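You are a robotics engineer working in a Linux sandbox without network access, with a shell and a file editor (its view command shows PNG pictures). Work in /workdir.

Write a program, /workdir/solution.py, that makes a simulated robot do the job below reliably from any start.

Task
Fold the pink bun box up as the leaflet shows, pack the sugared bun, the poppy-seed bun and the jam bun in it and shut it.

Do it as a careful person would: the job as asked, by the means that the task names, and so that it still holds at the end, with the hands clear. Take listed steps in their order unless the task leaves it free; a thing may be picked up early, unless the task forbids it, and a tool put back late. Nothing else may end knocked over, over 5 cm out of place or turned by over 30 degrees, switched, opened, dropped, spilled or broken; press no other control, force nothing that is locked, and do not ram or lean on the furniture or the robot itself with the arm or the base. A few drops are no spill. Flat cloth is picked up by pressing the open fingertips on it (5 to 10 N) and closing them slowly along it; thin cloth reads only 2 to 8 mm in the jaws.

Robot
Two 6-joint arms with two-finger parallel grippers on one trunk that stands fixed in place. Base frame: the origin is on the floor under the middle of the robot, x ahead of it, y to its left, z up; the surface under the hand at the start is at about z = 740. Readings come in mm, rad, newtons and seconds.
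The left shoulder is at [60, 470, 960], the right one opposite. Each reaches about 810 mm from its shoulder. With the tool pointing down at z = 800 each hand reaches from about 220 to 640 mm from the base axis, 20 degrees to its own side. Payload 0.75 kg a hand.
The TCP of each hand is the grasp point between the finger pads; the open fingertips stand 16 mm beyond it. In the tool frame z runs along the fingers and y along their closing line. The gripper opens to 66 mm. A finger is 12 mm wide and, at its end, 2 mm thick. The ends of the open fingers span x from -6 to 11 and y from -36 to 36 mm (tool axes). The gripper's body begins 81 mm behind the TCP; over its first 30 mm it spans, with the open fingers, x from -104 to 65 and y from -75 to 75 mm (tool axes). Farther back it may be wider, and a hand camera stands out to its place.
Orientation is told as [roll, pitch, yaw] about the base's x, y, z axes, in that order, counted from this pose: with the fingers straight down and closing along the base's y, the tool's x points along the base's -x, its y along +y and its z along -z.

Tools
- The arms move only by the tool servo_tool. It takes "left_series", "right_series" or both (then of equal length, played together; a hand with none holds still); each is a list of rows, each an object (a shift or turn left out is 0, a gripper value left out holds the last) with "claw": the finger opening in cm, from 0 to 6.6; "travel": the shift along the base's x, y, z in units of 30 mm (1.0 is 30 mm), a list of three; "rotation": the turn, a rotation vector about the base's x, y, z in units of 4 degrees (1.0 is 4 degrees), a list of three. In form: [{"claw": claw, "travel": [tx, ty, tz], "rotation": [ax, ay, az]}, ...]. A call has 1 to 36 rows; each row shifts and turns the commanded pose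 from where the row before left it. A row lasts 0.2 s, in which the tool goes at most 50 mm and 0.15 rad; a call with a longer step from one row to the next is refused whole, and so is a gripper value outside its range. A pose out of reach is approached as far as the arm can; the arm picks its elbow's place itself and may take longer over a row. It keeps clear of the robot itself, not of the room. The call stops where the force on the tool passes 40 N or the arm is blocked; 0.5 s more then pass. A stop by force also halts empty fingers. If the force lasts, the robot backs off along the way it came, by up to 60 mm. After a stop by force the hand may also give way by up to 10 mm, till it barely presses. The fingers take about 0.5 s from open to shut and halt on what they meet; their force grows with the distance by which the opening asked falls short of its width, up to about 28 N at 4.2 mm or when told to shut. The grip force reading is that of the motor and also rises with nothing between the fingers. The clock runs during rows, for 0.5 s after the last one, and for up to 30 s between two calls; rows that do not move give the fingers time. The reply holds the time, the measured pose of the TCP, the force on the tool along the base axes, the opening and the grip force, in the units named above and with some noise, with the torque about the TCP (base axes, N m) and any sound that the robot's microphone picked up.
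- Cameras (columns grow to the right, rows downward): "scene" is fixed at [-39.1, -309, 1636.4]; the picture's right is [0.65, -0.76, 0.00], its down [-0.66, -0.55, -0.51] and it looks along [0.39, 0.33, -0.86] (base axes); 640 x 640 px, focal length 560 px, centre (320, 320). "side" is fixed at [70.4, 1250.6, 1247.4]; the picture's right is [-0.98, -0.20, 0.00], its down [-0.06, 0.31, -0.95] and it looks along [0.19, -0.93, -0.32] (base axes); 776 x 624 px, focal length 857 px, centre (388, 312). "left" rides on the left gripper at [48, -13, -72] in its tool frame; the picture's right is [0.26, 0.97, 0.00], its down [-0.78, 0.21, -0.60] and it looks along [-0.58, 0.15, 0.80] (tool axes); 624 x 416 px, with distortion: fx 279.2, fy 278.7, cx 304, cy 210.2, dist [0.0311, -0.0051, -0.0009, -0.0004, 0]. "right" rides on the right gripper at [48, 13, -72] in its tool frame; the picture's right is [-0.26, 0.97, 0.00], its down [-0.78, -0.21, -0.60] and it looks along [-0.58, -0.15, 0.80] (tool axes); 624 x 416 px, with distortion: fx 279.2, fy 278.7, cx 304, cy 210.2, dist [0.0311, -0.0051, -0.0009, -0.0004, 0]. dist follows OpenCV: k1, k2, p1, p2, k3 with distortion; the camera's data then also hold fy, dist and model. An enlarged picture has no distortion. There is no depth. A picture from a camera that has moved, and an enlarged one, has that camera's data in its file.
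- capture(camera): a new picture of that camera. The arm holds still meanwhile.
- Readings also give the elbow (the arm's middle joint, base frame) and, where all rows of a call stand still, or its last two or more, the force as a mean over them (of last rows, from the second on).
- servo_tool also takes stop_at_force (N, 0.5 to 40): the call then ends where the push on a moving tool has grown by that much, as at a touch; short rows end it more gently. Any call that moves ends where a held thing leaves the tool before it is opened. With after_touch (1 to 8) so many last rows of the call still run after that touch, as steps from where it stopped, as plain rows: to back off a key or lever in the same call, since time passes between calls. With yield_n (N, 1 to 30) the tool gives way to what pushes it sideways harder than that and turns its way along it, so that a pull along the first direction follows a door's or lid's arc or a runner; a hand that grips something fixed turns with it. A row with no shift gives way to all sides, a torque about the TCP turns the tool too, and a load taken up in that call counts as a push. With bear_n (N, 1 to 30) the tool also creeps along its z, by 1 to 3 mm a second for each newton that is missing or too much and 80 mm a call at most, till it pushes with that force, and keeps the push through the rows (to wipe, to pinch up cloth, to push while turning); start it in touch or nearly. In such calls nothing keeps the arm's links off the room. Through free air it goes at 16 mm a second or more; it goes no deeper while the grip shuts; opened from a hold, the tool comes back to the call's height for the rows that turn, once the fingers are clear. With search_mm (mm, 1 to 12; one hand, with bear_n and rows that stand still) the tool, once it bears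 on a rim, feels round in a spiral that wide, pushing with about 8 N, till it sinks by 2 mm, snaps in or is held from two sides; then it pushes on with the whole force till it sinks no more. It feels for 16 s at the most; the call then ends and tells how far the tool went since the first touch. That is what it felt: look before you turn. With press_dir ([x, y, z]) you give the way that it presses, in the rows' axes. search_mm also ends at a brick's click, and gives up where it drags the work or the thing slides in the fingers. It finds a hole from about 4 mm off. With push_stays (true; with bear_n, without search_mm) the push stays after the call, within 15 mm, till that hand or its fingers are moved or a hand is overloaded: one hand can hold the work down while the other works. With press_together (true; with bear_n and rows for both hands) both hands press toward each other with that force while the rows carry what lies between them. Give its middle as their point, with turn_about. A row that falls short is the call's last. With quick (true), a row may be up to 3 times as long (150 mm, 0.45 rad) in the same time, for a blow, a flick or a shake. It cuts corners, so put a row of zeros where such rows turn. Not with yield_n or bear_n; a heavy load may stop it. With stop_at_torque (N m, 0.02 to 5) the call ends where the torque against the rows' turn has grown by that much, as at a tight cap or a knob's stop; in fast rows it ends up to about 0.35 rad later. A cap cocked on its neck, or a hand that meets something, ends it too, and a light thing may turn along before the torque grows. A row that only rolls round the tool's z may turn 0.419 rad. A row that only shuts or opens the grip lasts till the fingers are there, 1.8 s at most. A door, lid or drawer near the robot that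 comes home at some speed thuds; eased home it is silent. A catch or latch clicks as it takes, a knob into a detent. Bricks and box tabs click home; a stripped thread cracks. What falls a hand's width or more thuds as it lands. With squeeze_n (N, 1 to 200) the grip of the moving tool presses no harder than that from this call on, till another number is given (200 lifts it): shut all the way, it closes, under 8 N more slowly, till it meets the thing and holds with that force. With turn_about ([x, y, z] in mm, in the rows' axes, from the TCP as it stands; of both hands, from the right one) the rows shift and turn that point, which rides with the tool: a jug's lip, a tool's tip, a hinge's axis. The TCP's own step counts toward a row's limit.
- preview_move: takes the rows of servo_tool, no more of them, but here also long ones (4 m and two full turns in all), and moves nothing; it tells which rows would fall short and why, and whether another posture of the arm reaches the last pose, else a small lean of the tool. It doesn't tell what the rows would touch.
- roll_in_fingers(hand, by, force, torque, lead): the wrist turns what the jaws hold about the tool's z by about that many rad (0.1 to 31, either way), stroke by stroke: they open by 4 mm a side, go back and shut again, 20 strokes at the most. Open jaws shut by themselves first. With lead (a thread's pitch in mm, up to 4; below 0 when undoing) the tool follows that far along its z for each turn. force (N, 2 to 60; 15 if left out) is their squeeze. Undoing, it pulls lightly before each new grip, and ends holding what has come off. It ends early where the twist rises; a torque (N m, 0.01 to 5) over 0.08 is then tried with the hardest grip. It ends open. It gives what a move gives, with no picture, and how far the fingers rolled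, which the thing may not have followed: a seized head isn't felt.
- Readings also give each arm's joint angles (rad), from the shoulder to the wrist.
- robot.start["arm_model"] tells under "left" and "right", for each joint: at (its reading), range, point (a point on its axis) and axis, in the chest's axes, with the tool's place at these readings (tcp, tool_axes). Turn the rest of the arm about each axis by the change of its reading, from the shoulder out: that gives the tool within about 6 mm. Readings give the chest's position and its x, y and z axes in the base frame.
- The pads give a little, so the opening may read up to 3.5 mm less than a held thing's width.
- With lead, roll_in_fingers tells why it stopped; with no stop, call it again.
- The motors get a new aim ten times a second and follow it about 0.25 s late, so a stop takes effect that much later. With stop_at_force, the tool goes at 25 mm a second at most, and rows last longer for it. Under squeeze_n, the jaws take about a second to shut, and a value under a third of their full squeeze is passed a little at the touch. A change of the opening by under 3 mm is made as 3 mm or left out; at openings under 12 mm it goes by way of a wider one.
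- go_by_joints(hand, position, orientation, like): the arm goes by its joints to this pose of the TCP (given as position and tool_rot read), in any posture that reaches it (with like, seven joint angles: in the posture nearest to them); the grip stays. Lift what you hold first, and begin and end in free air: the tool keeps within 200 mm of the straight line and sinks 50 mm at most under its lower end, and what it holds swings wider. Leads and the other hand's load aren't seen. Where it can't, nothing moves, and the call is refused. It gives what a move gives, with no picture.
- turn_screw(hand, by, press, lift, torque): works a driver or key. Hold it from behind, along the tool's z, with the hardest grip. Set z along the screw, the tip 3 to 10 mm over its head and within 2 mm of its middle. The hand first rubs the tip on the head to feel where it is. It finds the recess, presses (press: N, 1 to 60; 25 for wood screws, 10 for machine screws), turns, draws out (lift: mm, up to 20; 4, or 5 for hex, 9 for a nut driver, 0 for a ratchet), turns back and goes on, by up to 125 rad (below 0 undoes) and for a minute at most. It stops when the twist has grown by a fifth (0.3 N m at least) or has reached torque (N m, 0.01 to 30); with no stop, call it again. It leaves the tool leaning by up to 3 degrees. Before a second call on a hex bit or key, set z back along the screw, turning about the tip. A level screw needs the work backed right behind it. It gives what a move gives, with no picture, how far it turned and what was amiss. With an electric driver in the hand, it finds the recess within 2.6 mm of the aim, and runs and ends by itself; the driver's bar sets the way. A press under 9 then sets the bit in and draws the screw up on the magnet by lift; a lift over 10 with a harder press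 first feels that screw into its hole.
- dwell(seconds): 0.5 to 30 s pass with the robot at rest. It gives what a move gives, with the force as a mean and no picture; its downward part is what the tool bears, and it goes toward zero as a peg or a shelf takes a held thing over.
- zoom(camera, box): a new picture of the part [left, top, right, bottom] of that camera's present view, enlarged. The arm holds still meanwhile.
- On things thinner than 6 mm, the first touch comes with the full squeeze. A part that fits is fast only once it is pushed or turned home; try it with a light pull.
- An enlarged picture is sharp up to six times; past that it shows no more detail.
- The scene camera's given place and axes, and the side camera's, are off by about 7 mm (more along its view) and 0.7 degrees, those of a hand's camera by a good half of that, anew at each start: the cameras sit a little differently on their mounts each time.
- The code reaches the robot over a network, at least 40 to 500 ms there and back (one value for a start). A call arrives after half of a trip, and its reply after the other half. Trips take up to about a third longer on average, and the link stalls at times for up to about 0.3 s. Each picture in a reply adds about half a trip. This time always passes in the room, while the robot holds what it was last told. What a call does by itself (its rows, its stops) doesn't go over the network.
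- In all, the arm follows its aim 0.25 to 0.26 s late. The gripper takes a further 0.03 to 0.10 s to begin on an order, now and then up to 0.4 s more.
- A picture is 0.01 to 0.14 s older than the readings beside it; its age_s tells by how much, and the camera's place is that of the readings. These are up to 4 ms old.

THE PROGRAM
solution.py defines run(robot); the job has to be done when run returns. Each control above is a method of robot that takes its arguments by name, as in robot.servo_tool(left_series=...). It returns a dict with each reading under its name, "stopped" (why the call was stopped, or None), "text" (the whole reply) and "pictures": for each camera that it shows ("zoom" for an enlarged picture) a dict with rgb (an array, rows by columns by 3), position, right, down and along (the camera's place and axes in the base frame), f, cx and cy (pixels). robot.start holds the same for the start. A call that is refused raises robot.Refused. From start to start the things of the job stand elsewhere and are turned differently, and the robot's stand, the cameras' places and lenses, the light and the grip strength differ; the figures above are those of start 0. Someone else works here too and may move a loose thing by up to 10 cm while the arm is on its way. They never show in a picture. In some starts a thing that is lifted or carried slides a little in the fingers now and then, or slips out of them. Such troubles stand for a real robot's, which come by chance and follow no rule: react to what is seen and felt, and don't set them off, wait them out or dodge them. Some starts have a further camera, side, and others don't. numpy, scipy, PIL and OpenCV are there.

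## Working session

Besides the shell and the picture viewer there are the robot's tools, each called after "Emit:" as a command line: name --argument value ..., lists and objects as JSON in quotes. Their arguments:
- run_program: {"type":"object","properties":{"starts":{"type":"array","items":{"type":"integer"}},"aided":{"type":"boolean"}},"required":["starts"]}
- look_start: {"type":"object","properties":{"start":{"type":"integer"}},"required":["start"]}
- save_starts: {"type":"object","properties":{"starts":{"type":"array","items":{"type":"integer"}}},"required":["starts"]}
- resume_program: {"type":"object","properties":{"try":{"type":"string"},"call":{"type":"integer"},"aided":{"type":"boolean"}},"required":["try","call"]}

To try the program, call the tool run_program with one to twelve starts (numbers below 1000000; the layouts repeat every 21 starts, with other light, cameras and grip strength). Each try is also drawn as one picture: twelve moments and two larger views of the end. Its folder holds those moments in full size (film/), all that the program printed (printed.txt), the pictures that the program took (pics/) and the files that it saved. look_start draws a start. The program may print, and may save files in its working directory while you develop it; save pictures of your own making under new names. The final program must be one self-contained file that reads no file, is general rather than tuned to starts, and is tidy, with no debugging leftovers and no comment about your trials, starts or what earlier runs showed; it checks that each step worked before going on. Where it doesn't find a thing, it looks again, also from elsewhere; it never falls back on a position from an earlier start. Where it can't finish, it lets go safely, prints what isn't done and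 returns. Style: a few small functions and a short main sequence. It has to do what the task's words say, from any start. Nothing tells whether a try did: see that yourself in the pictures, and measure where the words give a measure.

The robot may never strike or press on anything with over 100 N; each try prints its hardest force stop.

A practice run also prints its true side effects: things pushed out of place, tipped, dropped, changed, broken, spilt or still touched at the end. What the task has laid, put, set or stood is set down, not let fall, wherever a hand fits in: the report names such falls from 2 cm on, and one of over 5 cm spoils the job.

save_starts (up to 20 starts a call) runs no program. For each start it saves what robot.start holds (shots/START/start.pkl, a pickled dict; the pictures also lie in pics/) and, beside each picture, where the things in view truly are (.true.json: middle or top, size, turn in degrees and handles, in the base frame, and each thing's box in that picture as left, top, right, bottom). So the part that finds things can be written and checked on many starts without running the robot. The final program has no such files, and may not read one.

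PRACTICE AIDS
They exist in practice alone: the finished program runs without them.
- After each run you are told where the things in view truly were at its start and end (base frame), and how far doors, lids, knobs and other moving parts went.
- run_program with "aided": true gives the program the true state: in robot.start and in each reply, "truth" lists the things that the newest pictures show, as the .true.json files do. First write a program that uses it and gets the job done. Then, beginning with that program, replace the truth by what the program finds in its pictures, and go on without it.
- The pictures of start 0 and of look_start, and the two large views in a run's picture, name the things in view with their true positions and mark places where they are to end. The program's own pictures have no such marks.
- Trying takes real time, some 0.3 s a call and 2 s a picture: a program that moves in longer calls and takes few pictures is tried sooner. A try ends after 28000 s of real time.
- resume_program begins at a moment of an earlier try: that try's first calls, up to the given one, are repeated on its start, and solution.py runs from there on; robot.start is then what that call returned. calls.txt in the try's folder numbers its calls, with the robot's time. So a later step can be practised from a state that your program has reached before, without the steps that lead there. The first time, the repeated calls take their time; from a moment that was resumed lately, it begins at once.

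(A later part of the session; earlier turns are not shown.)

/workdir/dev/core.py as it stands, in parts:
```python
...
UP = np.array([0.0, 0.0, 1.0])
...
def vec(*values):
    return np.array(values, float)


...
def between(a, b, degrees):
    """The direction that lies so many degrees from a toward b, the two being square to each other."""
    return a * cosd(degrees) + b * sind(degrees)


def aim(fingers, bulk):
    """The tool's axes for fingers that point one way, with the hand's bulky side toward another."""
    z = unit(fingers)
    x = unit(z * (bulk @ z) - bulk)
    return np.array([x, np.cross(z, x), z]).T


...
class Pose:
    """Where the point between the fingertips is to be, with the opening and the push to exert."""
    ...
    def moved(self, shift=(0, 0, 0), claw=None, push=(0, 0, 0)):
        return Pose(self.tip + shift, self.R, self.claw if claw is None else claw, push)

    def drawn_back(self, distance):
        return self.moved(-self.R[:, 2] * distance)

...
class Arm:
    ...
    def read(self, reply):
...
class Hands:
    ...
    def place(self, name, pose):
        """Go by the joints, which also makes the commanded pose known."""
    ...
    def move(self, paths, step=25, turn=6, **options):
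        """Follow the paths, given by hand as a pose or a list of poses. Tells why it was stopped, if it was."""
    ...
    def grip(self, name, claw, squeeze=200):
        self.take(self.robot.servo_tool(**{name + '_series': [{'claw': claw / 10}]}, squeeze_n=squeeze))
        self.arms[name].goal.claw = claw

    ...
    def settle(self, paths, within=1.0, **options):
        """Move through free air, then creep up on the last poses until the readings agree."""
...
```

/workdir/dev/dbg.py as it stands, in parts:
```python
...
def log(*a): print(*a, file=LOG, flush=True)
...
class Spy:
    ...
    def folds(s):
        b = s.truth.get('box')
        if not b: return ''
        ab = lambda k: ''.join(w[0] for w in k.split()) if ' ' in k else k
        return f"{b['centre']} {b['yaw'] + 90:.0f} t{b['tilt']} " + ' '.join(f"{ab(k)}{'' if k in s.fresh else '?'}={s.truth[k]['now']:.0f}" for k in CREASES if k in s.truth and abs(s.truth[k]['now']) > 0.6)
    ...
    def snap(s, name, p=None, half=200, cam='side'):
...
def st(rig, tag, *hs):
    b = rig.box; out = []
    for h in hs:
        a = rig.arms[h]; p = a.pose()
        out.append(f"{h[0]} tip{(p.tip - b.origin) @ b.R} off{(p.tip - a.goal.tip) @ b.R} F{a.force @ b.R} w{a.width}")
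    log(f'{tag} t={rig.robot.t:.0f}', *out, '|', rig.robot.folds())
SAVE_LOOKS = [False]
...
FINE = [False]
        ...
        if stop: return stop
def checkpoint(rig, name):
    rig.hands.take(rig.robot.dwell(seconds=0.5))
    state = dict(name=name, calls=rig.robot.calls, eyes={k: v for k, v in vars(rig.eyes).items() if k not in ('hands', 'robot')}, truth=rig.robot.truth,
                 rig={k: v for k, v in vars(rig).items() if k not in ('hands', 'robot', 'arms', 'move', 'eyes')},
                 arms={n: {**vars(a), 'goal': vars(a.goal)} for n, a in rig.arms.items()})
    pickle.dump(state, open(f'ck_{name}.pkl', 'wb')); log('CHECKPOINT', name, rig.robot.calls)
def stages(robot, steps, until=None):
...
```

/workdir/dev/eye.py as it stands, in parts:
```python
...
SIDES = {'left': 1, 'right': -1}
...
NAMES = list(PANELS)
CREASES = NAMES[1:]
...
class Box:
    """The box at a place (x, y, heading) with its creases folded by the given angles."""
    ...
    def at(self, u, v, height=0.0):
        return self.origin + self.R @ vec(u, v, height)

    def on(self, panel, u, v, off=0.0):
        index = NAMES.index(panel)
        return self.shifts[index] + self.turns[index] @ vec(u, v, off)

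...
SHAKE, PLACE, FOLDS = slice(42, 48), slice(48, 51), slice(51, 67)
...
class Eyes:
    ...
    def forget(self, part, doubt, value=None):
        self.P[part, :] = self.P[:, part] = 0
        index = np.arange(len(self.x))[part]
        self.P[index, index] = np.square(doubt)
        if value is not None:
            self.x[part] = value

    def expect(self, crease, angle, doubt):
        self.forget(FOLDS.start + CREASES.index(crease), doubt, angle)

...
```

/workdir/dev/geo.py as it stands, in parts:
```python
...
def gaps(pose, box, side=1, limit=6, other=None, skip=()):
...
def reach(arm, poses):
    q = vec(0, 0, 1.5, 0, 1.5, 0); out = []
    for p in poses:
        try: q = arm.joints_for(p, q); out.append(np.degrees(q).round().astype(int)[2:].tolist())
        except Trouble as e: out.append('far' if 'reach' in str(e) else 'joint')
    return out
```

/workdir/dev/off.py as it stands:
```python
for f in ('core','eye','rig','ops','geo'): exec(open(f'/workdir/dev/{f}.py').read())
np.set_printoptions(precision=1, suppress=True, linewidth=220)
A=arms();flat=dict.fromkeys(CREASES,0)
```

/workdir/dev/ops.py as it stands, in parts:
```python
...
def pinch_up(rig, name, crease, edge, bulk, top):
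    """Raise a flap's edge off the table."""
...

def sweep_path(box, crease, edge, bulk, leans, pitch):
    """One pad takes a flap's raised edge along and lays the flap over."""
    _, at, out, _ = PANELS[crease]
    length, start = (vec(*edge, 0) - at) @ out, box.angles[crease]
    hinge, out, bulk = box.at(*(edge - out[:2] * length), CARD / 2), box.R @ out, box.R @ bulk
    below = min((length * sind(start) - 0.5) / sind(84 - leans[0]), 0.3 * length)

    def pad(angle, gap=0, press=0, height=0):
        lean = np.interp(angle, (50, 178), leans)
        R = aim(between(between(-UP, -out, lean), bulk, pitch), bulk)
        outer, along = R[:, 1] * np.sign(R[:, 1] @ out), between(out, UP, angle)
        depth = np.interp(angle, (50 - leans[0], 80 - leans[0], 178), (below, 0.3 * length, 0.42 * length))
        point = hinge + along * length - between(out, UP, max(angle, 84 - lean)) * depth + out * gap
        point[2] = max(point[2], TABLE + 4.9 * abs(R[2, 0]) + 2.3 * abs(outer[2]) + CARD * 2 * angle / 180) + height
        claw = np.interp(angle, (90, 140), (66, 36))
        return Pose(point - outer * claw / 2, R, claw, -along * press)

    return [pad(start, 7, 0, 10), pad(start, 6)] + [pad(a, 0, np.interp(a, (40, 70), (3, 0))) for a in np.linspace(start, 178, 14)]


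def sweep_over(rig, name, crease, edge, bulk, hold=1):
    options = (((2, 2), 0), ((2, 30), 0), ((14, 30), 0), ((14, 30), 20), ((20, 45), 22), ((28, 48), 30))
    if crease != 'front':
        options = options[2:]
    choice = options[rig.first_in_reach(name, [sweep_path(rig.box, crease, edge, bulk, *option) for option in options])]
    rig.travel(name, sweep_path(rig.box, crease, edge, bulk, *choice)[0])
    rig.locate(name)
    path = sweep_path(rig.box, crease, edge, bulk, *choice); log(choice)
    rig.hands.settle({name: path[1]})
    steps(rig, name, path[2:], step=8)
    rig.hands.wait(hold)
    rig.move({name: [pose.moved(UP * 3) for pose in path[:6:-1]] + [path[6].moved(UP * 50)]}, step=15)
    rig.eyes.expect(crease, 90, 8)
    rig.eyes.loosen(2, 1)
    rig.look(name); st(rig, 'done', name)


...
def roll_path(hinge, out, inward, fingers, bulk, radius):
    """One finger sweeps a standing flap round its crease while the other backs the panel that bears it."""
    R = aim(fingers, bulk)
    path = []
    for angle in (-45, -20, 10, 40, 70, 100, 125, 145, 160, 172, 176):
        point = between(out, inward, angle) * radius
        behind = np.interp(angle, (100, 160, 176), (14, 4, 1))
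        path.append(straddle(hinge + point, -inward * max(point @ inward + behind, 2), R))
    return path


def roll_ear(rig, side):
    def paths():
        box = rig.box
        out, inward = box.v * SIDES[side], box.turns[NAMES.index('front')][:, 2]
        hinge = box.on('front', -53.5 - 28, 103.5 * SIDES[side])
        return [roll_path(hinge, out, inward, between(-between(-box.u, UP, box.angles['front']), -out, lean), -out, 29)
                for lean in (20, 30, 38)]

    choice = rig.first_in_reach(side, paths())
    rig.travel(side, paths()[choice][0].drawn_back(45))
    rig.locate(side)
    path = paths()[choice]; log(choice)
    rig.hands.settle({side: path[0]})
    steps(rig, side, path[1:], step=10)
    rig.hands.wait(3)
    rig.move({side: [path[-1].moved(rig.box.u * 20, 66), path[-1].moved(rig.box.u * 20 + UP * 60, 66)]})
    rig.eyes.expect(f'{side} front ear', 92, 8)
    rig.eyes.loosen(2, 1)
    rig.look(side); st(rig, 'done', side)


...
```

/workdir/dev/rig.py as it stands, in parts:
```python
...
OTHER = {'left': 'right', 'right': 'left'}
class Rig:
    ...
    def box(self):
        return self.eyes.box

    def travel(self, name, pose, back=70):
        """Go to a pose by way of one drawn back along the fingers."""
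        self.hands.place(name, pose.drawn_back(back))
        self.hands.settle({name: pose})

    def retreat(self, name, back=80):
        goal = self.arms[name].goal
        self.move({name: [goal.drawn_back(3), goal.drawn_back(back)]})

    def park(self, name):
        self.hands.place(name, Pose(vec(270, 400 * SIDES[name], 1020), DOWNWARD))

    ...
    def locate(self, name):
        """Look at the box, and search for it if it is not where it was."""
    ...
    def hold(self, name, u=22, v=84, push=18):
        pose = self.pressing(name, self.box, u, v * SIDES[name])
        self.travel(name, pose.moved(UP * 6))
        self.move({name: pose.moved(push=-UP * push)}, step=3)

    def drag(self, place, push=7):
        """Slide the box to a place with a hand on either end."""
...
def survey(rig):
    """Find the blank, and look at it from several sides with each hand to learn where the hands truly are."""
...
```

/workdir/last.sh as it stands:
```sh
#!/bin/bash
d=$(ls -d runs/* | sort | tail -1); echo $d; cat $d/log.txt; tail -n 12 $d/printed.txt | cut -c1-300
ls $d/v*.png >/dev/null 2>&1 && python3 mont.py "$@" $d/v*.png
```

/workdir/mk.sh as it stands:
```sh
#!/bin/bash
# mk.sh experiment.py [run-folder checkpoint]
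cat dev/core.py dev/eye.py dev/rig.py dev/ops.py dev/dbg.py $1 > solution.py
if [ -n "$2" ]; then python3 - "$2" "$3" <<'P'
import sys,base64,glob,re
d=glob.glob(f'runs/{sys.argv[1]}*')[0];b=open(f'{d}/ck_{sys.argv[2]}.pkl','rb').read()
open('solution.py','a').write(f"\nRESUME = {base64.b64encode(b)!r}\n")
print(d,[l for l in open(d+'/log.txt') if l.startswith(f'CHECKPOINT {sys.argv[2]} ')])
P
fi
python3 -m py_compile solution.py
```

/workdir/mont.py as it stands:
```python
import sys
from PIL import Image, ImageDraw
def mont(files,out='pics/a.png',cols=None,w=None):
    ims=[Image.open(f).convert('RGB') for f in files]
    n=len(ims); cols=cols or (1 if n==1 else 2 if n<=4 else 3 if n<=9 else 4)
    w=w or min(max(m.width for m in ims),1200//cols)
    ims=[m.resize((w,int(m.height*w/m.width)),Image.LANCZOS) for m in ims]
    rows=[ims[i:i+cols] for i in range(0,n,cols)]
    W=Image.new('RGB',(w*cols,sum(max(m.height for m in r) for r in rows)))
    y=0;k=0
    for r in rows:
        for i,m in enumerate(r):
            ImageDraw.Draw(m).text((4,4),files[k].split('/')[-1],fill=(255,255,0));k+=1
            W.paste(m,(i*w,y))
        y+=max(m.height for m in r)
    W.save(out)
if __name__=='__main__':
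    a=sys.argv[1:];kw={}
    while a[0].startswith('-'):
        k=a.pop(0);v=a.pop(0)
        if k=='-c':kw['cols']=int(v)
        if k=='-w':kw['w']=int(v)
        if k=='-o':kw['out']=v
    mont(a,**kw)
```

```bash
cd /workdir && ./last.sh | cut -c1-250
```

```text
runs/025_start10
== pinch
   look left True 103 / 105 [346.5 193.2  -4.9] 
squeezed t=114 l tip[  1.4 199.5   0.8] off[1.4 2.5 0.1] F[ 1.9  2.2 20.7] w63.0 | [347.0, 192.0, 741.0] -5 t0 lt=1
rocked t=120 l tip[  1.7 193.7  19.4] off[ 1.7  2.6 -1.3] F[-0.4  5.  18.5] w60.6 | [347.0, 192.0, 741.0] -5 t0 lt=2 li=37
   look left True 105 / 105 [343.  193.4  -4.7] li=17
free t=127 l tip[  4.5 203.   54. ] off[ 0.4  0.9 -0.3] F[-1.3  0.4 -0.3] w66.0 | [345.0, 192.0, 741.0] -5 t0 lt=1 li=16
   look left True 102 / 104 [343.6 193.   -4.7] li=17
squeezed t=143 l tip[ 79.6 120.    0.7] off[ 0.6  2.2 -0. ] F[-0.2  1.8 18.8] w62.2 | [345.0, 192.0, 741.0] -5 t0 lt=1 li=16
rocked t=149 l tip[ 78.7 114.1  17.3] off[-0.3  3.3 -4.8] F[ 2.1 -0.2 14.4] w49.8 | [344.0, 191.0, 741.0] -5 t0 lbe=18 lt=1 li=16
   look left True 126 / 126 [342.8 189.9  -4.2] lbe=17 li=17
free t=156 l tip[ 80.2 124.8  54. ] off[-0.3 -0.6 -0.3] F[ 3.9 -0.8 -0.7] w65.8 | [344.0, 189.0, 741.0] -4 t0 lbe=18 lt=1 li=16
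   look left True 133 / 134 [343.1 188.6  -4.1] lbe=17 li=17
squeezed t=181 l tip[  77.2 -119.     0.9] off[-1.8 -1.2  0.2] F[-2.8  2.1 19.1] w65.6 | [344.0, 190.0, 741.0] -4 t0 lbe=18 lt?=1 li?=16
rocked t=186 l tip[  76.8 -110.4   19.1] off[-2.2  0.4 -3. ] F[ 0.4  0.5 17.1] w53.6 | [344.0, 192.0, 741.0] -5 t0 lbe=18 lt?=1 li?=16 rbe=7
   look left True 137 / 137 [343.  191.4  -4.2] lbe=17 li=17 rbe=7
free t=194 l tip[  79.9 -127.    54.8] off[ 0.3 -1.5  0.5] F[ 4.1 -3.8 -0.5] w66.0 | [344.0, 193.0, 741.0] -5 t0 lbe=17 lt?=1 li?=16 rbe=7
   look left True 146 / 148 [342.4 191.1  -4.2] lbe=17 li=17 rbe=7
squeezed t=217 l tip[  -2.  -198.4    1. ] off[-2.  -1.4  0.3] F[-2.6  2.9 19.2] w65.2 | [344.0, 193.0, 741.0] -5 t0 lbe?=17 lt?=1 li?=16 rbe=7 rt=1
rocked t=222 l tip[  -3.1 -192.5   19.4] off[-3.1 -1.4 -1.3] F[-1.6  1.6 19.8] w57.2 | [346.0, 196.0, 741.0] -6 t0 lbe?=17 lt?=1 li?=16 rbe=7 ri=37
   look left True 184 / 186 [343.1 195.5  -4.9] lbe=17 li=17 rbe=7 ri=12
free t=229 l tip[   3.1 -207.6   55.5] off[ 0.7 -1.1  1.2] F[ 0.8 -0.8 -0.2] w66.0 | [345.0, 198.0, 741.0] -5 t0 lbe?=17 lt?=1 li?=16 rbe=7 rt=-1 ri=13
   look left True 104 / 110 [343.5 195.9  -5. ] lbe=17 li=17 rbe=7 ri=12
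squeezed t=249 l tip[-82.1  21.8   0.9] off[-1.4 -0.2  0.2] F[-0.6  0.3 19.1] w62.8 | [346.0, 197.0, 741.0] -5 t0 lbe=17 lt=1 li=16 rbe=7 rt=-1 ri?=13
rocked t=255 l tip[-77.3  21.6  13.7] off[-0.4 -0.4 -3.5] F[-2.2  0.5 13. ] w51.4 | [345.0, 197.0, 741.0] -5 t0 front=6 lbe=17 lt=1 li=16 rbe=7 rt=-1 ri?=13
   look left True 106 / 106 [343.7 197.2  -5.1] front=5 lbe=17 li=17 rbe=7 ri=12
free t=262 l tip[-83.7  19.3  55.2] off[ 2.1 -1.2  0.9] F[ 0.5  0.  -0.8] w66.0 | [345.0, 197.0, 741.0] -5 t0 front=6 lbe=17 lt=1 li=16 rbe=7 rt=-1 ri?=13
CHECKPOINT pinch 148
== front
   look left True 99 / 99 [344.1 197.3  -5.1] front=6 lbe=17 li=17 rbe=7 ri=12
((2, 2), 0)
  STOP 284.2 stopped in row 24 (left hand): the force on the tool passed its limit at 40 N (the readings are from after the stop); the commanded pose is now the me
path t=284 l tip[ 1.2 20.5 20. ] off[0. 0. 0.] F[-1.1  0.1  5.1] w37.2 | [347.0, 197.0, 741.0] -6 t0 front=152 lbe=17 lfe=-34 lt?=1 li?=16 rbe=7 rfe=-34 rt=-1 ri=13
   look left False 22 / 87 [344.1 197.3  -5.1] front=90 lbe=17 li=17 rbe=7 ri=12
done t=290 l tip[-49.6  22.6  92.6] off[ 1.2  0.6 -1.6] F[-0.6  0.1 -2.6] w65.6 | [352.0, 197.0, 741.0] -8 t0 front=85 lbe?=17 lfe=-18 lt?=1 li?=16 rbe=7 rfe=-18 rt=-1 ri=13
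CHECKPOINT front 166
== left
   look left True 125 / 127 [350.8 197.5  -7.7] front=90 lbe=17 li=17 rbe=7 ri=12
((14, 30), 0)
path t=308 l tip[79.2 58.3 13.4] off[ 0.2 -1.7 -0.3] F[-1.1 -0.  -1.1] w35.6 | [338.0, 141.0, 741.0] -11 t0 front=85 lbe=29 lfe=-18 li=16 rbe=7 rfe=-18 rt?=-1 ri?=13
   look left False 27 / 158 [350.8 197.5  -7.7] front=90 lbe=90 li=17 rbe=7 ri=12
done t=313 l tip[79.3 85.3 90.5] off[ 0.3 -0.1 -0.5] F[-4.8  0.8  0.4] w65.2 | [338.0, 141.0, 741.0] -11 t0 front=85 lbe=29 lfe?=-18 li=16 rbe=7 rfe=-18 rt=-1 ri?=13
   look left False 24 / 93 [350.8 197.5  -7.7] front=90 lbe=90 li=17 rbe=7 ri=12
0
path t=327 l tip[-51.8  75.9  27.9] off[ 1.6  1.3 -1. ] F[ 1.3 -0.2 -0.1] w3.4 | [356.0, 133.0, 741.0] -19 t0 front=85 lbe?=29 lfe=-8 li=16 rbe=7 rfe=-18 rt=-1 ri?=13
   look left False 18 / 130 [336.9 143.1 -10.8] front=89 lbe=90 lfe=92 li=17 rbe=7 ri=12
done t=333 l tip[-31.4  77.2  88.8] off[ 2.   2.6 -0.1] F[ 2.3 -0.1 -1.2] w65.8 | [367.0, 132.0, 741.0] -24 t0 front=85 lbe=29 lfe=-8 li?=16 rbe=7 rfe=-18 rt=-1 ri?=13
CHECKPOINT left 192
```

```bash
cd /workdir && grep -n "STOP\|TEXT" runs/025_start10/log.txt | head; grep -n "" runs/025_start10/calls.txt | sed -n '158,168p' | cut -c1-400; python3 - <<'E'
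s=open('dev/ops.py').read()
s=s.replace("def sweep_path(box, crease, edge, bulk, leans, pitch):","def sweep_path(box, crease, edge, bulk, end, leans, pitch):")
s=s.replace("for a in np.linspace(start, 178, 14)]","for a in np.linspace(start, end, 14)]")
s=s.replace("def sweep_over(rig, name, crease, edge, bulk, hold=1):","def sweep_over(rig, name, crease, edge, bulk, end=178, hold=1):")
s=s.replace("sweep_path(rig.box, crease, edge, bulk, *","sweep_path(rig.box, crease, edge, bulk, end, *")
open('dev/ops.py','w').write(s)
s=open('dev/dbg.py').read()
s=s.replace("def checkpoint(rig, name):","""def cheat(rig):
    for c in ('scene', 'side'): rig.robot.capture(camera=c)
    T = rig.robot.truth
    for k in CREASES:
        if k in T and abs(T[k]['now'] - rig.box.angles[k]) > 4: rig.eyes.expect(k, T[k]['now'], 1.5)
    b = T['box']; p = vec(*b['centre'][:2], b['yaw'] + 90)
    if np.abs(p - rig.box.place).max() > 4: log('CHEAT place', p, rig.box.place); rig.eyes.forget(PLACE, vec(2, 2, 1), p)
    log('TRUE', rig.robot.folds())
def checkpoint(rig, name):
    cheat(rig)""")
open('dev/dbg.py','w').write(s)
E
cat > dev/s5.py <<'E'

X, Y = vec(1, 0, 0), vec(0, 1, 0)
def s_survey(rig):
    survey(rig)
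    for _ in range(2):
        if abs(rig.box.place[2]) > 4 or abs(rig.box.place[1] - Y0) > 10: rig.drag(vec(345, Y0, 0)); st(rig, 'dragged', 'left')
    rig.park('right')
def s_pinch(rig):
    SAVE_LOOKS[0] = 1
    pinch_up(rig, 'left', 'left inner', (0, 231), X, 35)
    pinch_up(rig, 'left', 'left back ear', (79, 151.8), X, 38)
    pinch_up(rig, 'left', 'right back ear', (79, -151.8), X, 38)
    pinch_up(rig, 'left', 'right inner', (0, -231), X, 35)
    pinch_up(rig, 'left', 'front', (-114.7, 22), Y, 28)
def s_front(rig):
    SAVE_LOOKS[0] = 1
    rig.hold('right', 26, 76, 26)
    sweep_over(rig, 'left', 'front', (-114.7, 22), Y, 150, 8)
def s_lbe(rig):
    sweep_over(rig, 'left', 'left back ear', (79, 151.8), X)
def s_lfe(rig):
    roll_ear(rig, 'left')
    rig.robot.snap('left', rig.box.at(0, 0, 60), 200)
def s_rbe(rig):
    rig.retreat('right'); rig.park('right')
    rig.hold('left', 26, 76, 26)
    sweep_over(rig, 'right', 'right back ear', (79, -151.8), X)
def s_rfe(rig):
    roll_ear(rig, 'right')
    rig.robot.snap('right', rig.box.at(0, 0, 60), 200)
Y0 = 190
STEPS = [('survey', s_survey), ('pinch', s_pinch), ('front', s_front), ('lbe', s_lbe), ('lfe', s_lfe), ('rbe', s_rbe), ('rfe', s_rfe)]
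def run(robot):
    stages(robot, STEPS)
E
./mk.sh dev/s5.py 025 pinch
```

```text
31:  STOP 284.2 stopped in row 24 (left hand): the force on the tool passed its limit at 40 N (the readings are from after the stop); the commanded pose is now the me
158:158 277.4 s capture
159:159 278.9 s servo_tool
160:160 284.2 s servo_tool
161:161 285.9 s dwell
162:162 289.6 s servo_tool
163:163 289.7 s capture
164:164 290.2 s capture
165:165 290.4 s zoom
166:166 291.9 s dwell
167:167 294.5 s go_by_joints
168:168 296.1 s servo_tool
runs/025_start10 ['CHECKPOINT pinch 148\n']
```

Emit:
resume_program --try "025_start10" --call 148 --aided true

```text
start 10: the program ran to its end; ended at 416 s after 97 calls; force stops 0; side effects: bb box is still touched; picture: runs/026_start10/film.png
truly, at the start (base frame, mm): pink bun box middle [320.0, 189.0, 741.0], turned -112.0 degrees; sugared bun middle [425.0, -267.0, 762.0], turned -126.0 degrees; pink bun box inside top [324.0, 188.0, 742.0], turned -112.0 degrees; poppy-seed bun middle [357.0, -216.0, 762.0], turned -57.0 degrees; jam bun middle [289.0, -165.0, 762.0], turned 14.0 degrees; bun platter middle [357.0, -216.0, 745.0], turned 54.0 degrees; pink bun box right inner wall middle [244.0, 1.0, 741.0], turned to 0.0 degrees (shut 90.0, open 0.0); pink bun box right outer wall middle [269.0, 62.0, 741.0], turned to -0.0 degrees (shut 90.0, open 0.0); pink bun box right front ear middle [196.0, 102.0, 741.0], turned to -0.0 degrees (shut 90.0, open 0.0); pink bun box right wall top middle [256.0, 31.0, 741.0], turned to 0.0 degrees (shut 90.0, open 0.0); pink bun box right back ear middle [349.0, 40.0, 741.0], turned to 0.0 degrees (shut 90.0, open 0.0); pink bun box front wall middle [242.0, 221.0,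 741.0], turned to 0.0 degrees (shut 90.0, open 0.0); pink bun box right lid wing middle [432.0, 14.0, 741.0], turned to 0.0 degrees (shut 90.0, open 0.0); pink bun box back wall middle [399.0, 157.0, 741.0], turned to -0.0 degrees (shut 90.0, open 0.0); pink bun box lid middle [476.0, 126.0, 741.0], turned to -0.0 degrees (shut 90.0, open 0.0); pink bun box left front ear middle [291.0, 338.0, 741.0], turned to -0.0 degrees (shut 90.0, open 0.0)
truly, at the end (base frame, mm): pink bun box middle [360.0, 195.0, 741.0], turned -100.0 degrees; sugared bun middle [425.0, -267.0, 762.0], turned -126.0 degrees; pink bun box inside top [364.0, 194.0, 742.0], turned -100.0 degrees; poppy-seed bun middle [357.0, -216.0, 762.0], turned -57.0 degrees; jam bun middle [289.0, -165.0, 762.0], turned 14.0 degrees; pink bun box left back ear middle [459.0, 280.0, 764.0], turned to 96.4 degrees (shut 90.0, open 0.0); pink bun box left outer wall middle [384.0, 330.0, 741.0], turned to 0.1 degrees (shut 90.0, open 0.0); pink bun box left wall top middle [390.0, 363.0, 741.0], turned to 0.1 degrees (shut 90.0, open 0.0); pink bun box right front ear middle [281.0, 80.0, 770.0], turned to -0.5 degrees (shut 90.0, open 0.0); pink bun box left front ear middle [326.0, 330.0, 770.0], turned to -0.8 degrees (shut 90.0, open 0.0); pink bun box back wall middle [443.0, 180.0, 741.0], turned to 0.0 degrees (shut 90.0, open 0.0); pink bun box front wall middle [304.0, 205.0, 772.0], turned to 83.8 degrees (shut 90.0, open 0.0); pink bun box left inner wall middle [396.0, 394.0, 749.0], turned to 15.4 degrees (shut 90.0, open 0.0); pink bun box right outer wall middle [336.0, 60.0, 741.0], turned to 0.3 degrees (shut 90.0, open 0.0); pink bun box right wall top middle [330.0, 28.0, 741.0], turned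 to 0.7 degrees (shut 90.0, open 0.0); pink bun box left lid wing middle [547.0, 284.0, 741.0], turned to 0.5 degrees (shut 90.0, open 0.0)
truly, parts that move: pink bun box right inner wall turns from 90 (shut) to 0 (open) degrees: 0 at the start, -0.1 to 37.7 on the way, 13.6 at the end; pink bun box right outer wall turns from 90 (shut) to 0 (open) degrees: -0 at the start, -0.1 to 0.7 on the way, 0.3 at the end; pink bun box right front ear turns from 90 (shut) to 0 (open) degrees: -0 at the start, -7.5 to 1 on the way, -0.5 at the end; pink bun box right wall top turns from 90 (shut) to 0 (open) degrees: 0 at the start, -1.6 to 3.2 on the way, 0.7 at the end; pink bun box right back ear turns from 90 (shut) to 0 (open) degrees: 0 at the start, 0 to 170.9 on the way, 96.1 at the end; pink bun box front wall turns from 90 (shut) to 0 (open) degrees: 0 at the start, 0 to 141.7 on the way, 83.8 at the end; pink bun box right lid wing turns from 90 (shut) to 0 (open) degrees: 0 at the start, 0 to 1.1 on the way, 1 at the end; pink bun box back wall turns from 90 (shut) to 0 (open) degrees: -0 at the start, -0.2 to 0.1 on the way, 0 at the end
```

```bash
cd /workdir && ./last.sh | cut -c1-250
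```

```text
runs/026_start10
== front
   look left True 94 / 98 [344.3 197.9  -5. ] front=6 lbe=17 li=17 rbe=7 ri=12
((2, 2), 0)
path t=285 l tip[-2.9 19.2 23.5] off[ 0.1 -2.8  3.2] F[-3.8  1.1  4.5] w37.2 | [350.0, 198.0, 741.0] -7 t0 front=142 lbe=17 lfe=-7 lt?=1 li?=16 rbe=7 rfe=-7 rt=-1 ri=13
   look left True 86 / 89 [347.9 197.4  -6.7] front=86 lbe=17 li=17 rbe=7 ri=12
done t=298 l tip[-60.2  19.8  92.1] off[ 2.8 -0.5 -0.4] F[ 2.4 -2.  -1.1] w66.0 | [350.0, 198.0, 741.0] -7 t0 front=84 lbe?=17 lt?=1 li?=16 rbe=7 rt=-1 ri=13
TRUE [350.0, 198.0, 741.0] -7 t0 front=84 lbe?=17 lt?=1 li?=16 rbe=7 rt=-1 ri=13
CHECKPOINT front 167
== lbe
   look left True 123 / 125 [349.  197.8  -6.7] front=86 lbe=17 li=17 rbe=7 ri=12
((14, 30), 0)
path t=315 l tip[80.3 58.4 15.9] off[ 1.3 -1.5  2.2] F[-3.1  1.2  2.4] w36.4 | [350.0, 198.0, 741.0] -7 t0 front=84 lbe=172 li?=16 rbe=7 rt=-1 ri=13
   look left True 158 / 170 [349.  197.9  -6.8] front=86 lbe=90 li=17 rbe=7 ri=12
done t=321 l tip[80.8 85.3 91.1] off[ 1.9 -0.1  0.1] F[-0.3 -0.  -1.6] w65.4 | [350.0, 198.0, 741.0] -7 t0 front=84 lbe=97 li?=16 rbe=7 rt=-1 ri=13
TRUE [350.0, 198.0, 741.0] -7 t0 front=84 lbe=97 li?=16 rbe=7 rt=-1 ri=13
CHECKPOINT lbe 182
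== lfe
   look left True 95 / 96 [348.9 198.1  -6.8] front=86 lbe=97 li=17 rbe=7 ri=12
0
path t=337 l tip[-54.1  76.4  28.6] off[ 1.   1.8 -0.3] F[ 1.7  0.1 -0.2] w3.4 | [350.0, 197.0, 741.0] -8 t0 front=105 lbe?=97 lt=1 li=16 rbe=7 rfe=-1 ro=1 ri=13
   look left False 101 / 176 [348.9 198.1  -6.8] front=86 lbe=97 lfe=92 li=17 rbe=7 ri=12
done t=343 l tip[-35.   74.   87.6] off[ 0.1 -0.6 -1.3] F[-0.2  0.5  0.1] w65.6 | [358.0, 197.0, 741.0] -11 t0 front=84 lbe?=97 lfe=-1 li?=16 rw=1 rbe=7 rfe=-1 ri=14
CHEAT place [358. 197. -11.] [348.9 198.1  -6.8]
TRUE [358.0, 197.0, 741.0] -11 t0 front=84 lbe?=97 lfe=-1 li?=16 rw=1 rbe=7 rfe=-1 ri=14
CHECKPOINT lfe 198
== rbe
   look right True 126 / 140 [357.3 197.2 -11.5] front=86 lbe=97 li=17 rbe=7 ri=12
((20, 45), 22)
path t=382 r tip[ 77.7 -60.1  22.8] off[-1.3  2.6  3.6] F[ 0.7  2.  -1.1] w37.2 | [357.0, 196.0, 741.0] -11 t0 front=84 lbe=96 lfe=-1 li=16 rw=1 rbe=171 rfe?=-1 ri?=14
   look right True 136 / 139 [358.  197.2 -11.2] front=86 lbe=97 li=17 rbe=90 ri=12
done t=387 r tip[ 78.7 -89.9  92.6] off[0.8 1.3 0.5] F[-0.4 -1.2  0. ] w66.0 | [357.0, 196.0, 741.0] -11 t0 front=84 lbe=96 lfe=-1 li=15 rw=1 rbe=96 rfe?=-1 ri?=14
TRUE [357.0, 196.0, 741.0] -11 t0 front=84 lbe=96 lfe=-1 li=15 rw=1 rbe=96 rfe?=-1 ri?=14
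CHECKPOINT rbe 226
== rfe
   look right True 83 / 84 [358.  197.  -11.2] front=86 lbe=97 li=17 rbe=96 ri=12
0
path t=408 r tip[-56.8 -73.5  29.7] off[-1.6  1.1  0.9] F[ 1.4  8.  -0.3] w11.0 | [358.0, 196.0, 741.0] -11 t0 front=106 lbe=96 lfe=-1 li=15 rw?=1 rbe?=96 rfe=1 rt=1 ri=14
   look right True 106 / 118 [360.1 196.6 -10.1] front=86 lbe=97 li=17 rbe=96 rfe=92 ri=12
done t=413 r tip[-39.8 -70.5  88.4] off[-1.   3.4 -0.4] F[ 2.8  7.2 -0.7] w65.6 | [360.0, 195.0, 741.0] -10 t0 front=84 lbe=96 lfe=-1 li=15 rw?=1 rbe?=96 rt=1 ri?=14
TRUE [360.0, 195.0, 741.0] -10 t0 front=84 lbe=96 lfe=-1 li=15 rw?=1 rbe?=96 rt=1 ri?=14
CHECKPOINT rfe 245
```

```bash
cd /workdir && python3 - <<'E'
s=open('dev/s5.py').read()
s=s.replace("def s_lfe(rig):\n","def s_lfe(rig):\n    FINE[0] = (0, 1, 2, 3, 4, 5)\n").replace("stages(robot, STEPS)","stages(robot, STEPS, 'lfe')")
open('dev/s5.py','w').write(s)
E
./mk.sh dev/s5.py 026 lbe
```

```text
runs/026_start10 ['CHECKPOINT lbe 182\n']
```

Emit:
resume_program --try "026_start10" --call 182 --aided true

```text
start 10: the program ran to its end; ended at 357 s after 31 calls; force stops 0; side effects: bb box is still touched; picture: runs/027_start10/film.png
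truly, at the start (base frame, mm): pink bun box middle [320.0, 189.0, 741.0], turned -112.0 degrees; sugared bun middle [425.0, -267.0, 762.0], turned -126.0 degrees; pink bun box inside top [324.0, 188.0, 742.0], turned -112.0 degrees; poppy-seed bun middle [357.0, -216.0, 762.0], turned -57.0 degrees; jam bun middle [289.0, -165.0, 762.0], turned 14.0 degrees; bun platter middle [357.0, -216.0, 745.0], turned 54.0 degrees; pink bun box right inner wall middle [244.0, 1.0, 741.0], turned to 0.0 degrees (shut 90.0, open 0.0); pink bun box right outer wall middle [269.0, 62.0, 741.0], turned to -0.0 degrees (shut 90.0, open 0.0); pink bun box right front ear middle [196.0, 102.0, 741.0], turned to -0.0 degrees (shut 90.0, open 0.0); pink bun box right wall top middle [256.0, 31.0, 741.0], turned to 0.0 degrees (shut 90.0, open 0.0); pink bun box right back ear middle [349.0, 40.0, 741.0], turned to 0.0 degrees (shut 90.0, open 0.0); pink bun box front wall middle [242.0, 221.0, 741.0], turned to 0.0 degrees (shut 90.0, open 0.0); pink bun box right lid wing middle [432.0, 14.0, 741.0], turned to 0.0 degrees (shut 90.0, open 0.0); pink bun box back wall middle [399.0, 157.0, 741.0], turned to -0.0 degrees (shut 90.0, open 0.0); pink bun box lid middle [476.0, 126.0, 741.0], turned to -0.0 degrees (shut 90.0, open 0.0); pink bun box left front ear middle [291.0, 338.0, 741.0], turned to -0.0 degrees (shut 90.0, open 0.0)
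truly, at the end (base frame, mm): pink bun box middle [357.0, 197.0, 741.0], turned -101.0 degrees; sugared bun middle [425.0, -267.0, 762.0], turned -126.0 degrees; pink bun box inside top [361.0, 196.0, 742.0], turned -101.0 degrees; poppy-seed bun middle [357.0, -216.0, 762.0], turned -57.0 degrees; jam bun middle [289.0, -165.0, 762.0], turned 14.0 degrees; pink bun box right outer wall middle [330.0, 63.0, 741.0], turned to 0.1 degrees (shut 90.0, open 0.0); pink bun box right back ear middle [414.0, 56.0, 744.0], turned to 6.8 degrees (shut 90.0, open 0.0); pink bun box right wall top middle [324.0, 30.0, 741.0], turned to -0.8 degrees (shut 90.0, open 0.0); pink bun box right front ear middle [276.0, 84.0, 770.0], turned to -0.9 degrees (shut 90.0, open 0.0); pink bun box left front ear middle [326.0, 333.0, 770.0], turned to -0.9 degrees (shut 90.0, open 0.0); pink bun box front wall middle [301.0, 208.0, 772.0], turned to 83.8 degrees (shut 90.0, open 0.0); pink bun box back wall middle [440.0, 180.0, 741.0], turned to 0.1 degrees (shut 90.0, open 0.0); pink bun box right inner wall middle [317.0, -1.0, 748.0], turned to 13.5 degrees (shut 90.0, open 0.0); pink bun box left outer wall middle [384.0, 331.0, 741.0], turned to 0.3 degrees (shut 90.0, open 0.0); pink bun box right lid wing middle [499.0, 45.0, 741.0], turned to 1.0 degrees (shut 90.0, open 0.0); pink bun box left wall top middle [391.0, 364.0, 741.0], turned to 0.3 degrees (shut 90.0, open 0.0)
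truly, parts that move: pink bun box right inner wall turns from 90 (shut) to 0 (open) degrees: 0 at the start, 0 to 13.5 on the way, 13.5 at the end; pink bun box right outer wall turns from 90 (shut) to 0 (open) degrees: -0 at the start, -0 to 0.9 on the way, 0.1 at the end; pink bun box right front ear turns from 90 (shut) to 0 (open) degrees: -0 at the start, -7.5 to -0 on the way, -0.9 at the end; pink bun box right wall top turns from 90 (shut) to 0 (open) degrees: 0 at the start, -1.1 to 0 on the way, -0.8 at the end; pink bun box right back ear turns from 90 (shut) to 0 (open) degrees: 0 at the start, 0 to 6.8 on the way, 6.8 at the end; pink bun box front wall turns from 90 (shut) to 0 (open) degrees: 0 at the start, 0 to 141.7 on the way, 83.8 at the end; pink bun box right lid wing turns from 90 (shut) to 0 (open) degrees: 0 at the start, 0 to 1 on the way, 1 at the end; pink bun box back wall turns from 90 (shut) to 0 (open) degrees: -0 at the start, -0.2 to 0.1 on the way, 0.1 at the end
```

```bash
cd /workdir && ./last.sh | cut -c1-250; cat mont.py
```

```text
runs/027_start10
== lfe
0
 0 t=333 l tip[-70.2 130.6  27.5] off[-2.7 -0.2 -0.4] F[-2.3 -1.4 -0.1] w3.2 | [349.0, 198.0, 741.0] -7 t0 front=87 lbe?=97 lfe=2 li=16 rbe=7 rt=-1 ri=13
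 1 t=335 l tip[-61.5 131.8  28.6] off[-1.4 -0.3  0.2] F[-2.  -0.8 -0.5] w19.2 | [349.0, 197.0, 741.0] -7 t0 front=100 lbe?=97 lfe=6 li=16 rbe=7 rt=-1 ri=13
 2 t=336 l tip[-55.2 129.1  28.4] off[-1.8  3.4 -0.6] F[-3.9  3.   2.2] w32.4 | [350.0, 197.0, 742.0] -7 t1 front=117 lbe?=97 lfe=9 lo=-3 lt=2 li=16 rbe=7 ro=1 rt=-1 ri=13
 3 t=338 l tip[-49.  115.5  29.3] off[ 0.1  2.1 -0. ] F[0.8 0.8 0.2] w41.2 | [351.0, 197.0, 741.0] -8 t0 front=132 lbe?=97 lt=1 li=16 rbe=7 rfe=-1 ro=1 rt=-1 ri=13
 4 t=340 l tip[-50.2 101.1  29.2] off[-1.9  2.7 -0.1] F[-2.1  0.9 -1.1] w41.2 | [351.0, 197.0, 741.0] -8 t0 front=131 lbe?=97 lt=1 li=16 rbe=7 rfe=-1 ro=1 rt=-1 ri=13
 5 t=342 l tip[-50.4  88.1  27.8] off[-1.7  1.2 -1.6] F[-0.5  0.8 -0.6] w33.2 | [351.0, 197.0, 741.0] -8 t0 front=128 lbe?=97 lfe=1 lt=1 li=16 rbe=7 rfe=-1 ro=1 rt=-1 ri=13
 6 t=344 l tip[-51.3  80.3  29.2] off[-0.8  0.6 -0. ] F[-0.8  1.1 -1. ] w22.8 | [351.0, 197.0, 741.0] -8 t0 front=118 lbe?=97 lfe=1 lt=1 li=16 rbe=7 rfe=-1 ro=1 rt=-1 ri=13
 7 t=345 l tip[-52.3  75.9  29.2] off[ 0.3 -0.3  0.2] F[ 1.4 -0.3  0. ] w13.8 | [351.0, 197.0, 741.0] -8 t0 front=110 lbe?=97 lfe=1 lt=1 li=16 rbe=7 rfe=-1 ro=1 rt=-1 ri=13
 8 t=347 l tip[-53.   75.9  28.9] off[1.5 1.1 0. ] F[ 1.2 -0.4 -1. ] w5.6 | [351.0, 197.0, 741.0] -8 t0 front=106 lbe?=97 lfe=1 lt=1 li=16 rbe=7 rfe=-1 ro=1 rt=-1 ri=13
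 9 t=348 l tip[-53.2  75.1  28.9] off[2.  0.5 0. ] F[ 2.2  0.3 -0.9] w3.0 | [351.0, 197.0, 741.0] -8 t0 front=104 lbe?=97 lfe=1 lt=1 li=16 rbe=7 rfe=-1 ro=1 rt=-1 ri=13
   look left False 89 / 162 [348.8 198.1  -6.8] front=86 lbe=97 lfe=92 li=17 rbe=7 ri=12
done t=354 l tip[-37.7  74.1  89.4] off[-2.5 -0.5  0.5] F[-0.9 -1.7 -1.4] w65.6 | [357.0, 197.0, 741.0] -11 t0 front=84 lbe?=97 lfe=-1 li?=16 rw=1 rbe=7 rfe=-1 rt=-1 ri=14
CHEAT place [357. 197. -11.] [348.8 198.1  -6.8]
TRUE [357.0, 197.0, 741.0] -11 t0 front=84 lbe?=97 lfe=-1 li?=16 rw=1 rbe=7 rfe=-1 rt=-1 ri=14
CHECKPOINT lfe 213
import sys
from PIL import Image, ImageDraw
def mont(files,out='pics/a.png',cols=None,w=None):
    ims=[Image.open(f).convert('RGB') for f in files]
    n=len(ims); cols=cols or (1 if n==1 else 2 if n<=4 else 3 if n<=9 else 4)
    w=w or min(max(m.width for m in ims),1200//cols)
    ims=[m.resize((w,int(m.height*w/m.width)),Image.LANCZOS) for m in ims]
    rows=[ims[i:i+cols] for i in range(0,n,cols)]
    W=Image.new('RGB',(w*cols,sum(max(m.height for m in r) for r in rows)))
    y=0;k=0
    for r in rows:
        for i,m in enumerate(r):
            ImageDraw.Draw(m).text((4,4),files[k].split('/')[-1],fill=(255,255,0));k+=1
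            W.paste(m,(i*w,y))
        y+=max(m.height for m in r)
    W.save(out)
if __name__=='__main__':
    a=sys.argv[1:];kw={}
    while a[0].startswith('-'):
        k=a.pop(0);v=a.pop(0)
        if k=='-c':kw['cols']=int(v)
        if k=='-w':kw['w']=int(v)
        if k=='-o':kw['out']=v
    mont(a,**kw)
```

View /workdir/pics/a.png

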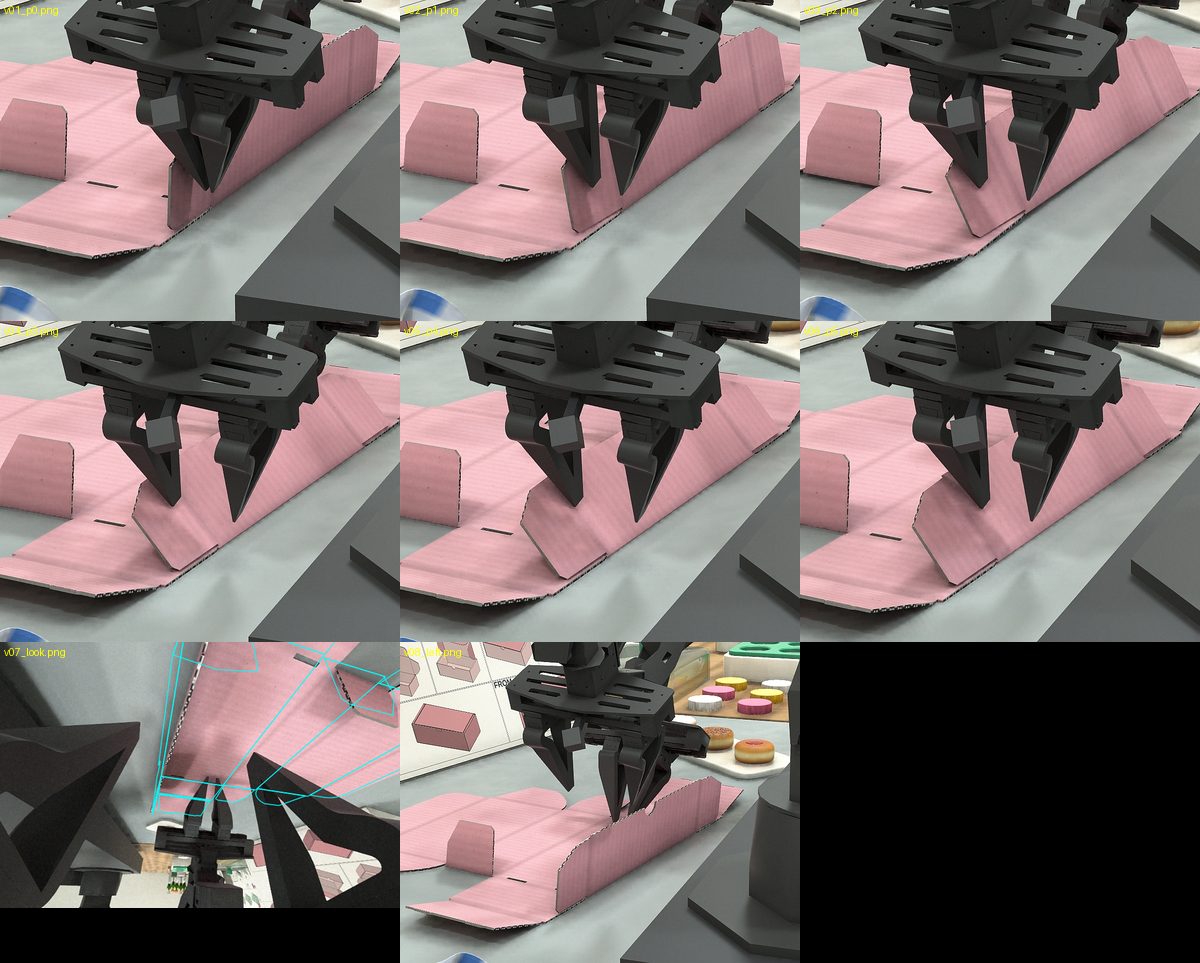

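```bash
cd /workdir && python3 - <<'E'
s=open('dev/ops.py').read()
s=s.replace("def roll_ear(rig, side):",'''def clamp_pose(box, name):
    inward = -SIDES[name] * box.v
    wall = between(-box.u, UP, box.angles['front'])
    return Pose(box.on('front', -53.5 - 34, 66 * SIDES[name]), aim(between(-wall, inward, 33), inward), 30)


def clamp_front(rig, name):
    """Take the standing front wall between the fingers and press it on the table."""
    rig.travel(name, clamp_pose(rig.box, name).drawn_back(45))
    rig.locate(name)
    pose = clamp_pose(rig.box, name)
    rig.hands.settle({name: pose})
    rig.hands.grip(name, 0)
    rig.move({name: pose.moved(claw=0, push=-UP * 10)}); st(rig, 'clamped', name)


def roll_ear(rig, side):''')
s=s.replace("for lean in (20, 30, 38)]","for lean in (28, 38)]")
s=s.replace("for angle in (-45, -20, 10,","for angle in (-55, -20, 10,")
open('dev/ops.py','w').write(s)
s=open('dev/s5.py').read()
a=s.index('def s_lfe'); b=s.index('Y0 = 190')
s=s[:a]+'''def s_lfe(rig):
    FINE[0] = (1, 3, 5, 7, 9)
    rig.retreat('left', 60); rig.retreat('right')
    clamp_front(rig, 'right')
    roll_ear(rig, 'left')
    rig.robot.snap('left', rig.box.at(0, 0, 60), 200)
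def s_rfe(rig):
    FINE[0] = False
    rig.hands.grip('right', 30); rig.retreat('right')
    clamp_front(rig, 'left')
    roll_ear(rig, 'right')
def s_rbe(rig):
    rig.hands.grip('left', 30); rig.retreat('left'); rig.retreat('right', 60)
    rig.hold('left', 26, 76, 26)
    sweep_over(rig, 'right', 'right back ear', (79, -151.8), X)
    rig.robot.snap('right', rig.box.at(0, 0, 60), 200)
'''+s[b:].replace("('rbe', s_rbe), ('rfe', s_rfe)","('rfe', s_rfe), ('rbe', s_rbe)").replace("STEPS, 'lfe')","STEPS)")
open('dev/s5.py','w').write(s)
E
cat > /tmp/c.py <<'E'
exec(open('/workdir/dev/off.py').read())
for side in SIDES:
    box=Box((350,190,0),{**flat,'front':84,'left back ear':96,'left inner':16,'right inner':13,'left front ear':96*(side=='right')})
    h=clamp_pose(box,OTHER[side]); print(side,reach(A[OTHER[side]],[h]),gaps(h,box,SIDES[OTHER[side]]))
    out, inward = box.v * SIDES[side], box.turns[NAMES.index('front')][:, 2]
    hinge = box.on('front', -53.5 - 28, 103.5 * SIDES[side])
    P=roll_path(hinge, out, inward, between(-between(-box.u, UP, 84), -out, 28), -out, 29)
    print(reach(A[side],P))
    for p in P: print({k:v for k,v in gaps(p,box,SIDES[side],other=h.moved(claw=2)).items() if 'fe' not in k})
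E
python3 /tmp/c.py; ./mk.sh dev/s5.py 026 lbe
```

```text
left [[71, 18, 28, -39]] {}
[[153, -94, -25, 24], [151, -100, -26, 27], [150, -103, -26, 29], [148, -104, -26, 32], [146, -104, -26, 34], [145, -102, -25, 36], [144, -101, -24, 38], [144, -100, -23, 38], [144, -99, -23, 38], [145, -98, -22, 38], [145, -98, -22, 38]]
{}
{}
{}
{}
{}
{}
{}
{'f-/front': 5}
{'f-/front': 3}
{'f+/front': 3, 'f-/front': 1}
{'f+/front': 1, 'f-/front': 0}
right [[145, -90, -27, 29]] {'f+/lfe': -1}
[[86, 14, 24, -36], [87, 16, 24, -40], [87, 17, 25, -41], [84, 16, 26, -41], [80, 15, 28, -39], [75, 13, 31, -37], [71, 12, 32, -35], [69, 12, 33, -34], [68, 11, 34, -33], [68, 11, 34, -33], [68, 11, 34, -33]]
{}
{}
{}
{}
{}
{}
{}
{'f+/front': 5}
{'f+/front': 3}
{'f+/front': 1, 'f-/front': 3}
{'f+/front': 0, 'f-/front': 1}
runs/026_start10 ['CHECKPOINT lbe 182\n']
```

```bash
cd /workdir && sed -i 's/-53.5 - 34, 66 \* SIDES/-53.5 - 36, 58 * SIDES/' dev/ops.py && python3 /tmp/c.py | grep -v "^{}" | grep -v "^\[\[" | head -20; ./mk.sh dev/s5.py 026 lbe
```

```text
left [[68, 16, 29, -37]] {}
{'f-/front': 5}
{'f-/front': 3}
{'f+/front': 3, 'f-/front': 1}
{'f+/front': 1, 'f-/front': 0}
right [[145, -91, -27, 31]] {'f+/lfe': 6}
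{'f+/front': 5}
{'f+/front': 3}
{'f+/front': 1, 'f-/front': 3}
{'f+/front': 0, 'f-/front': 1}
runs/026_start10 ['CHECKPOINT lbe 182\n']
```

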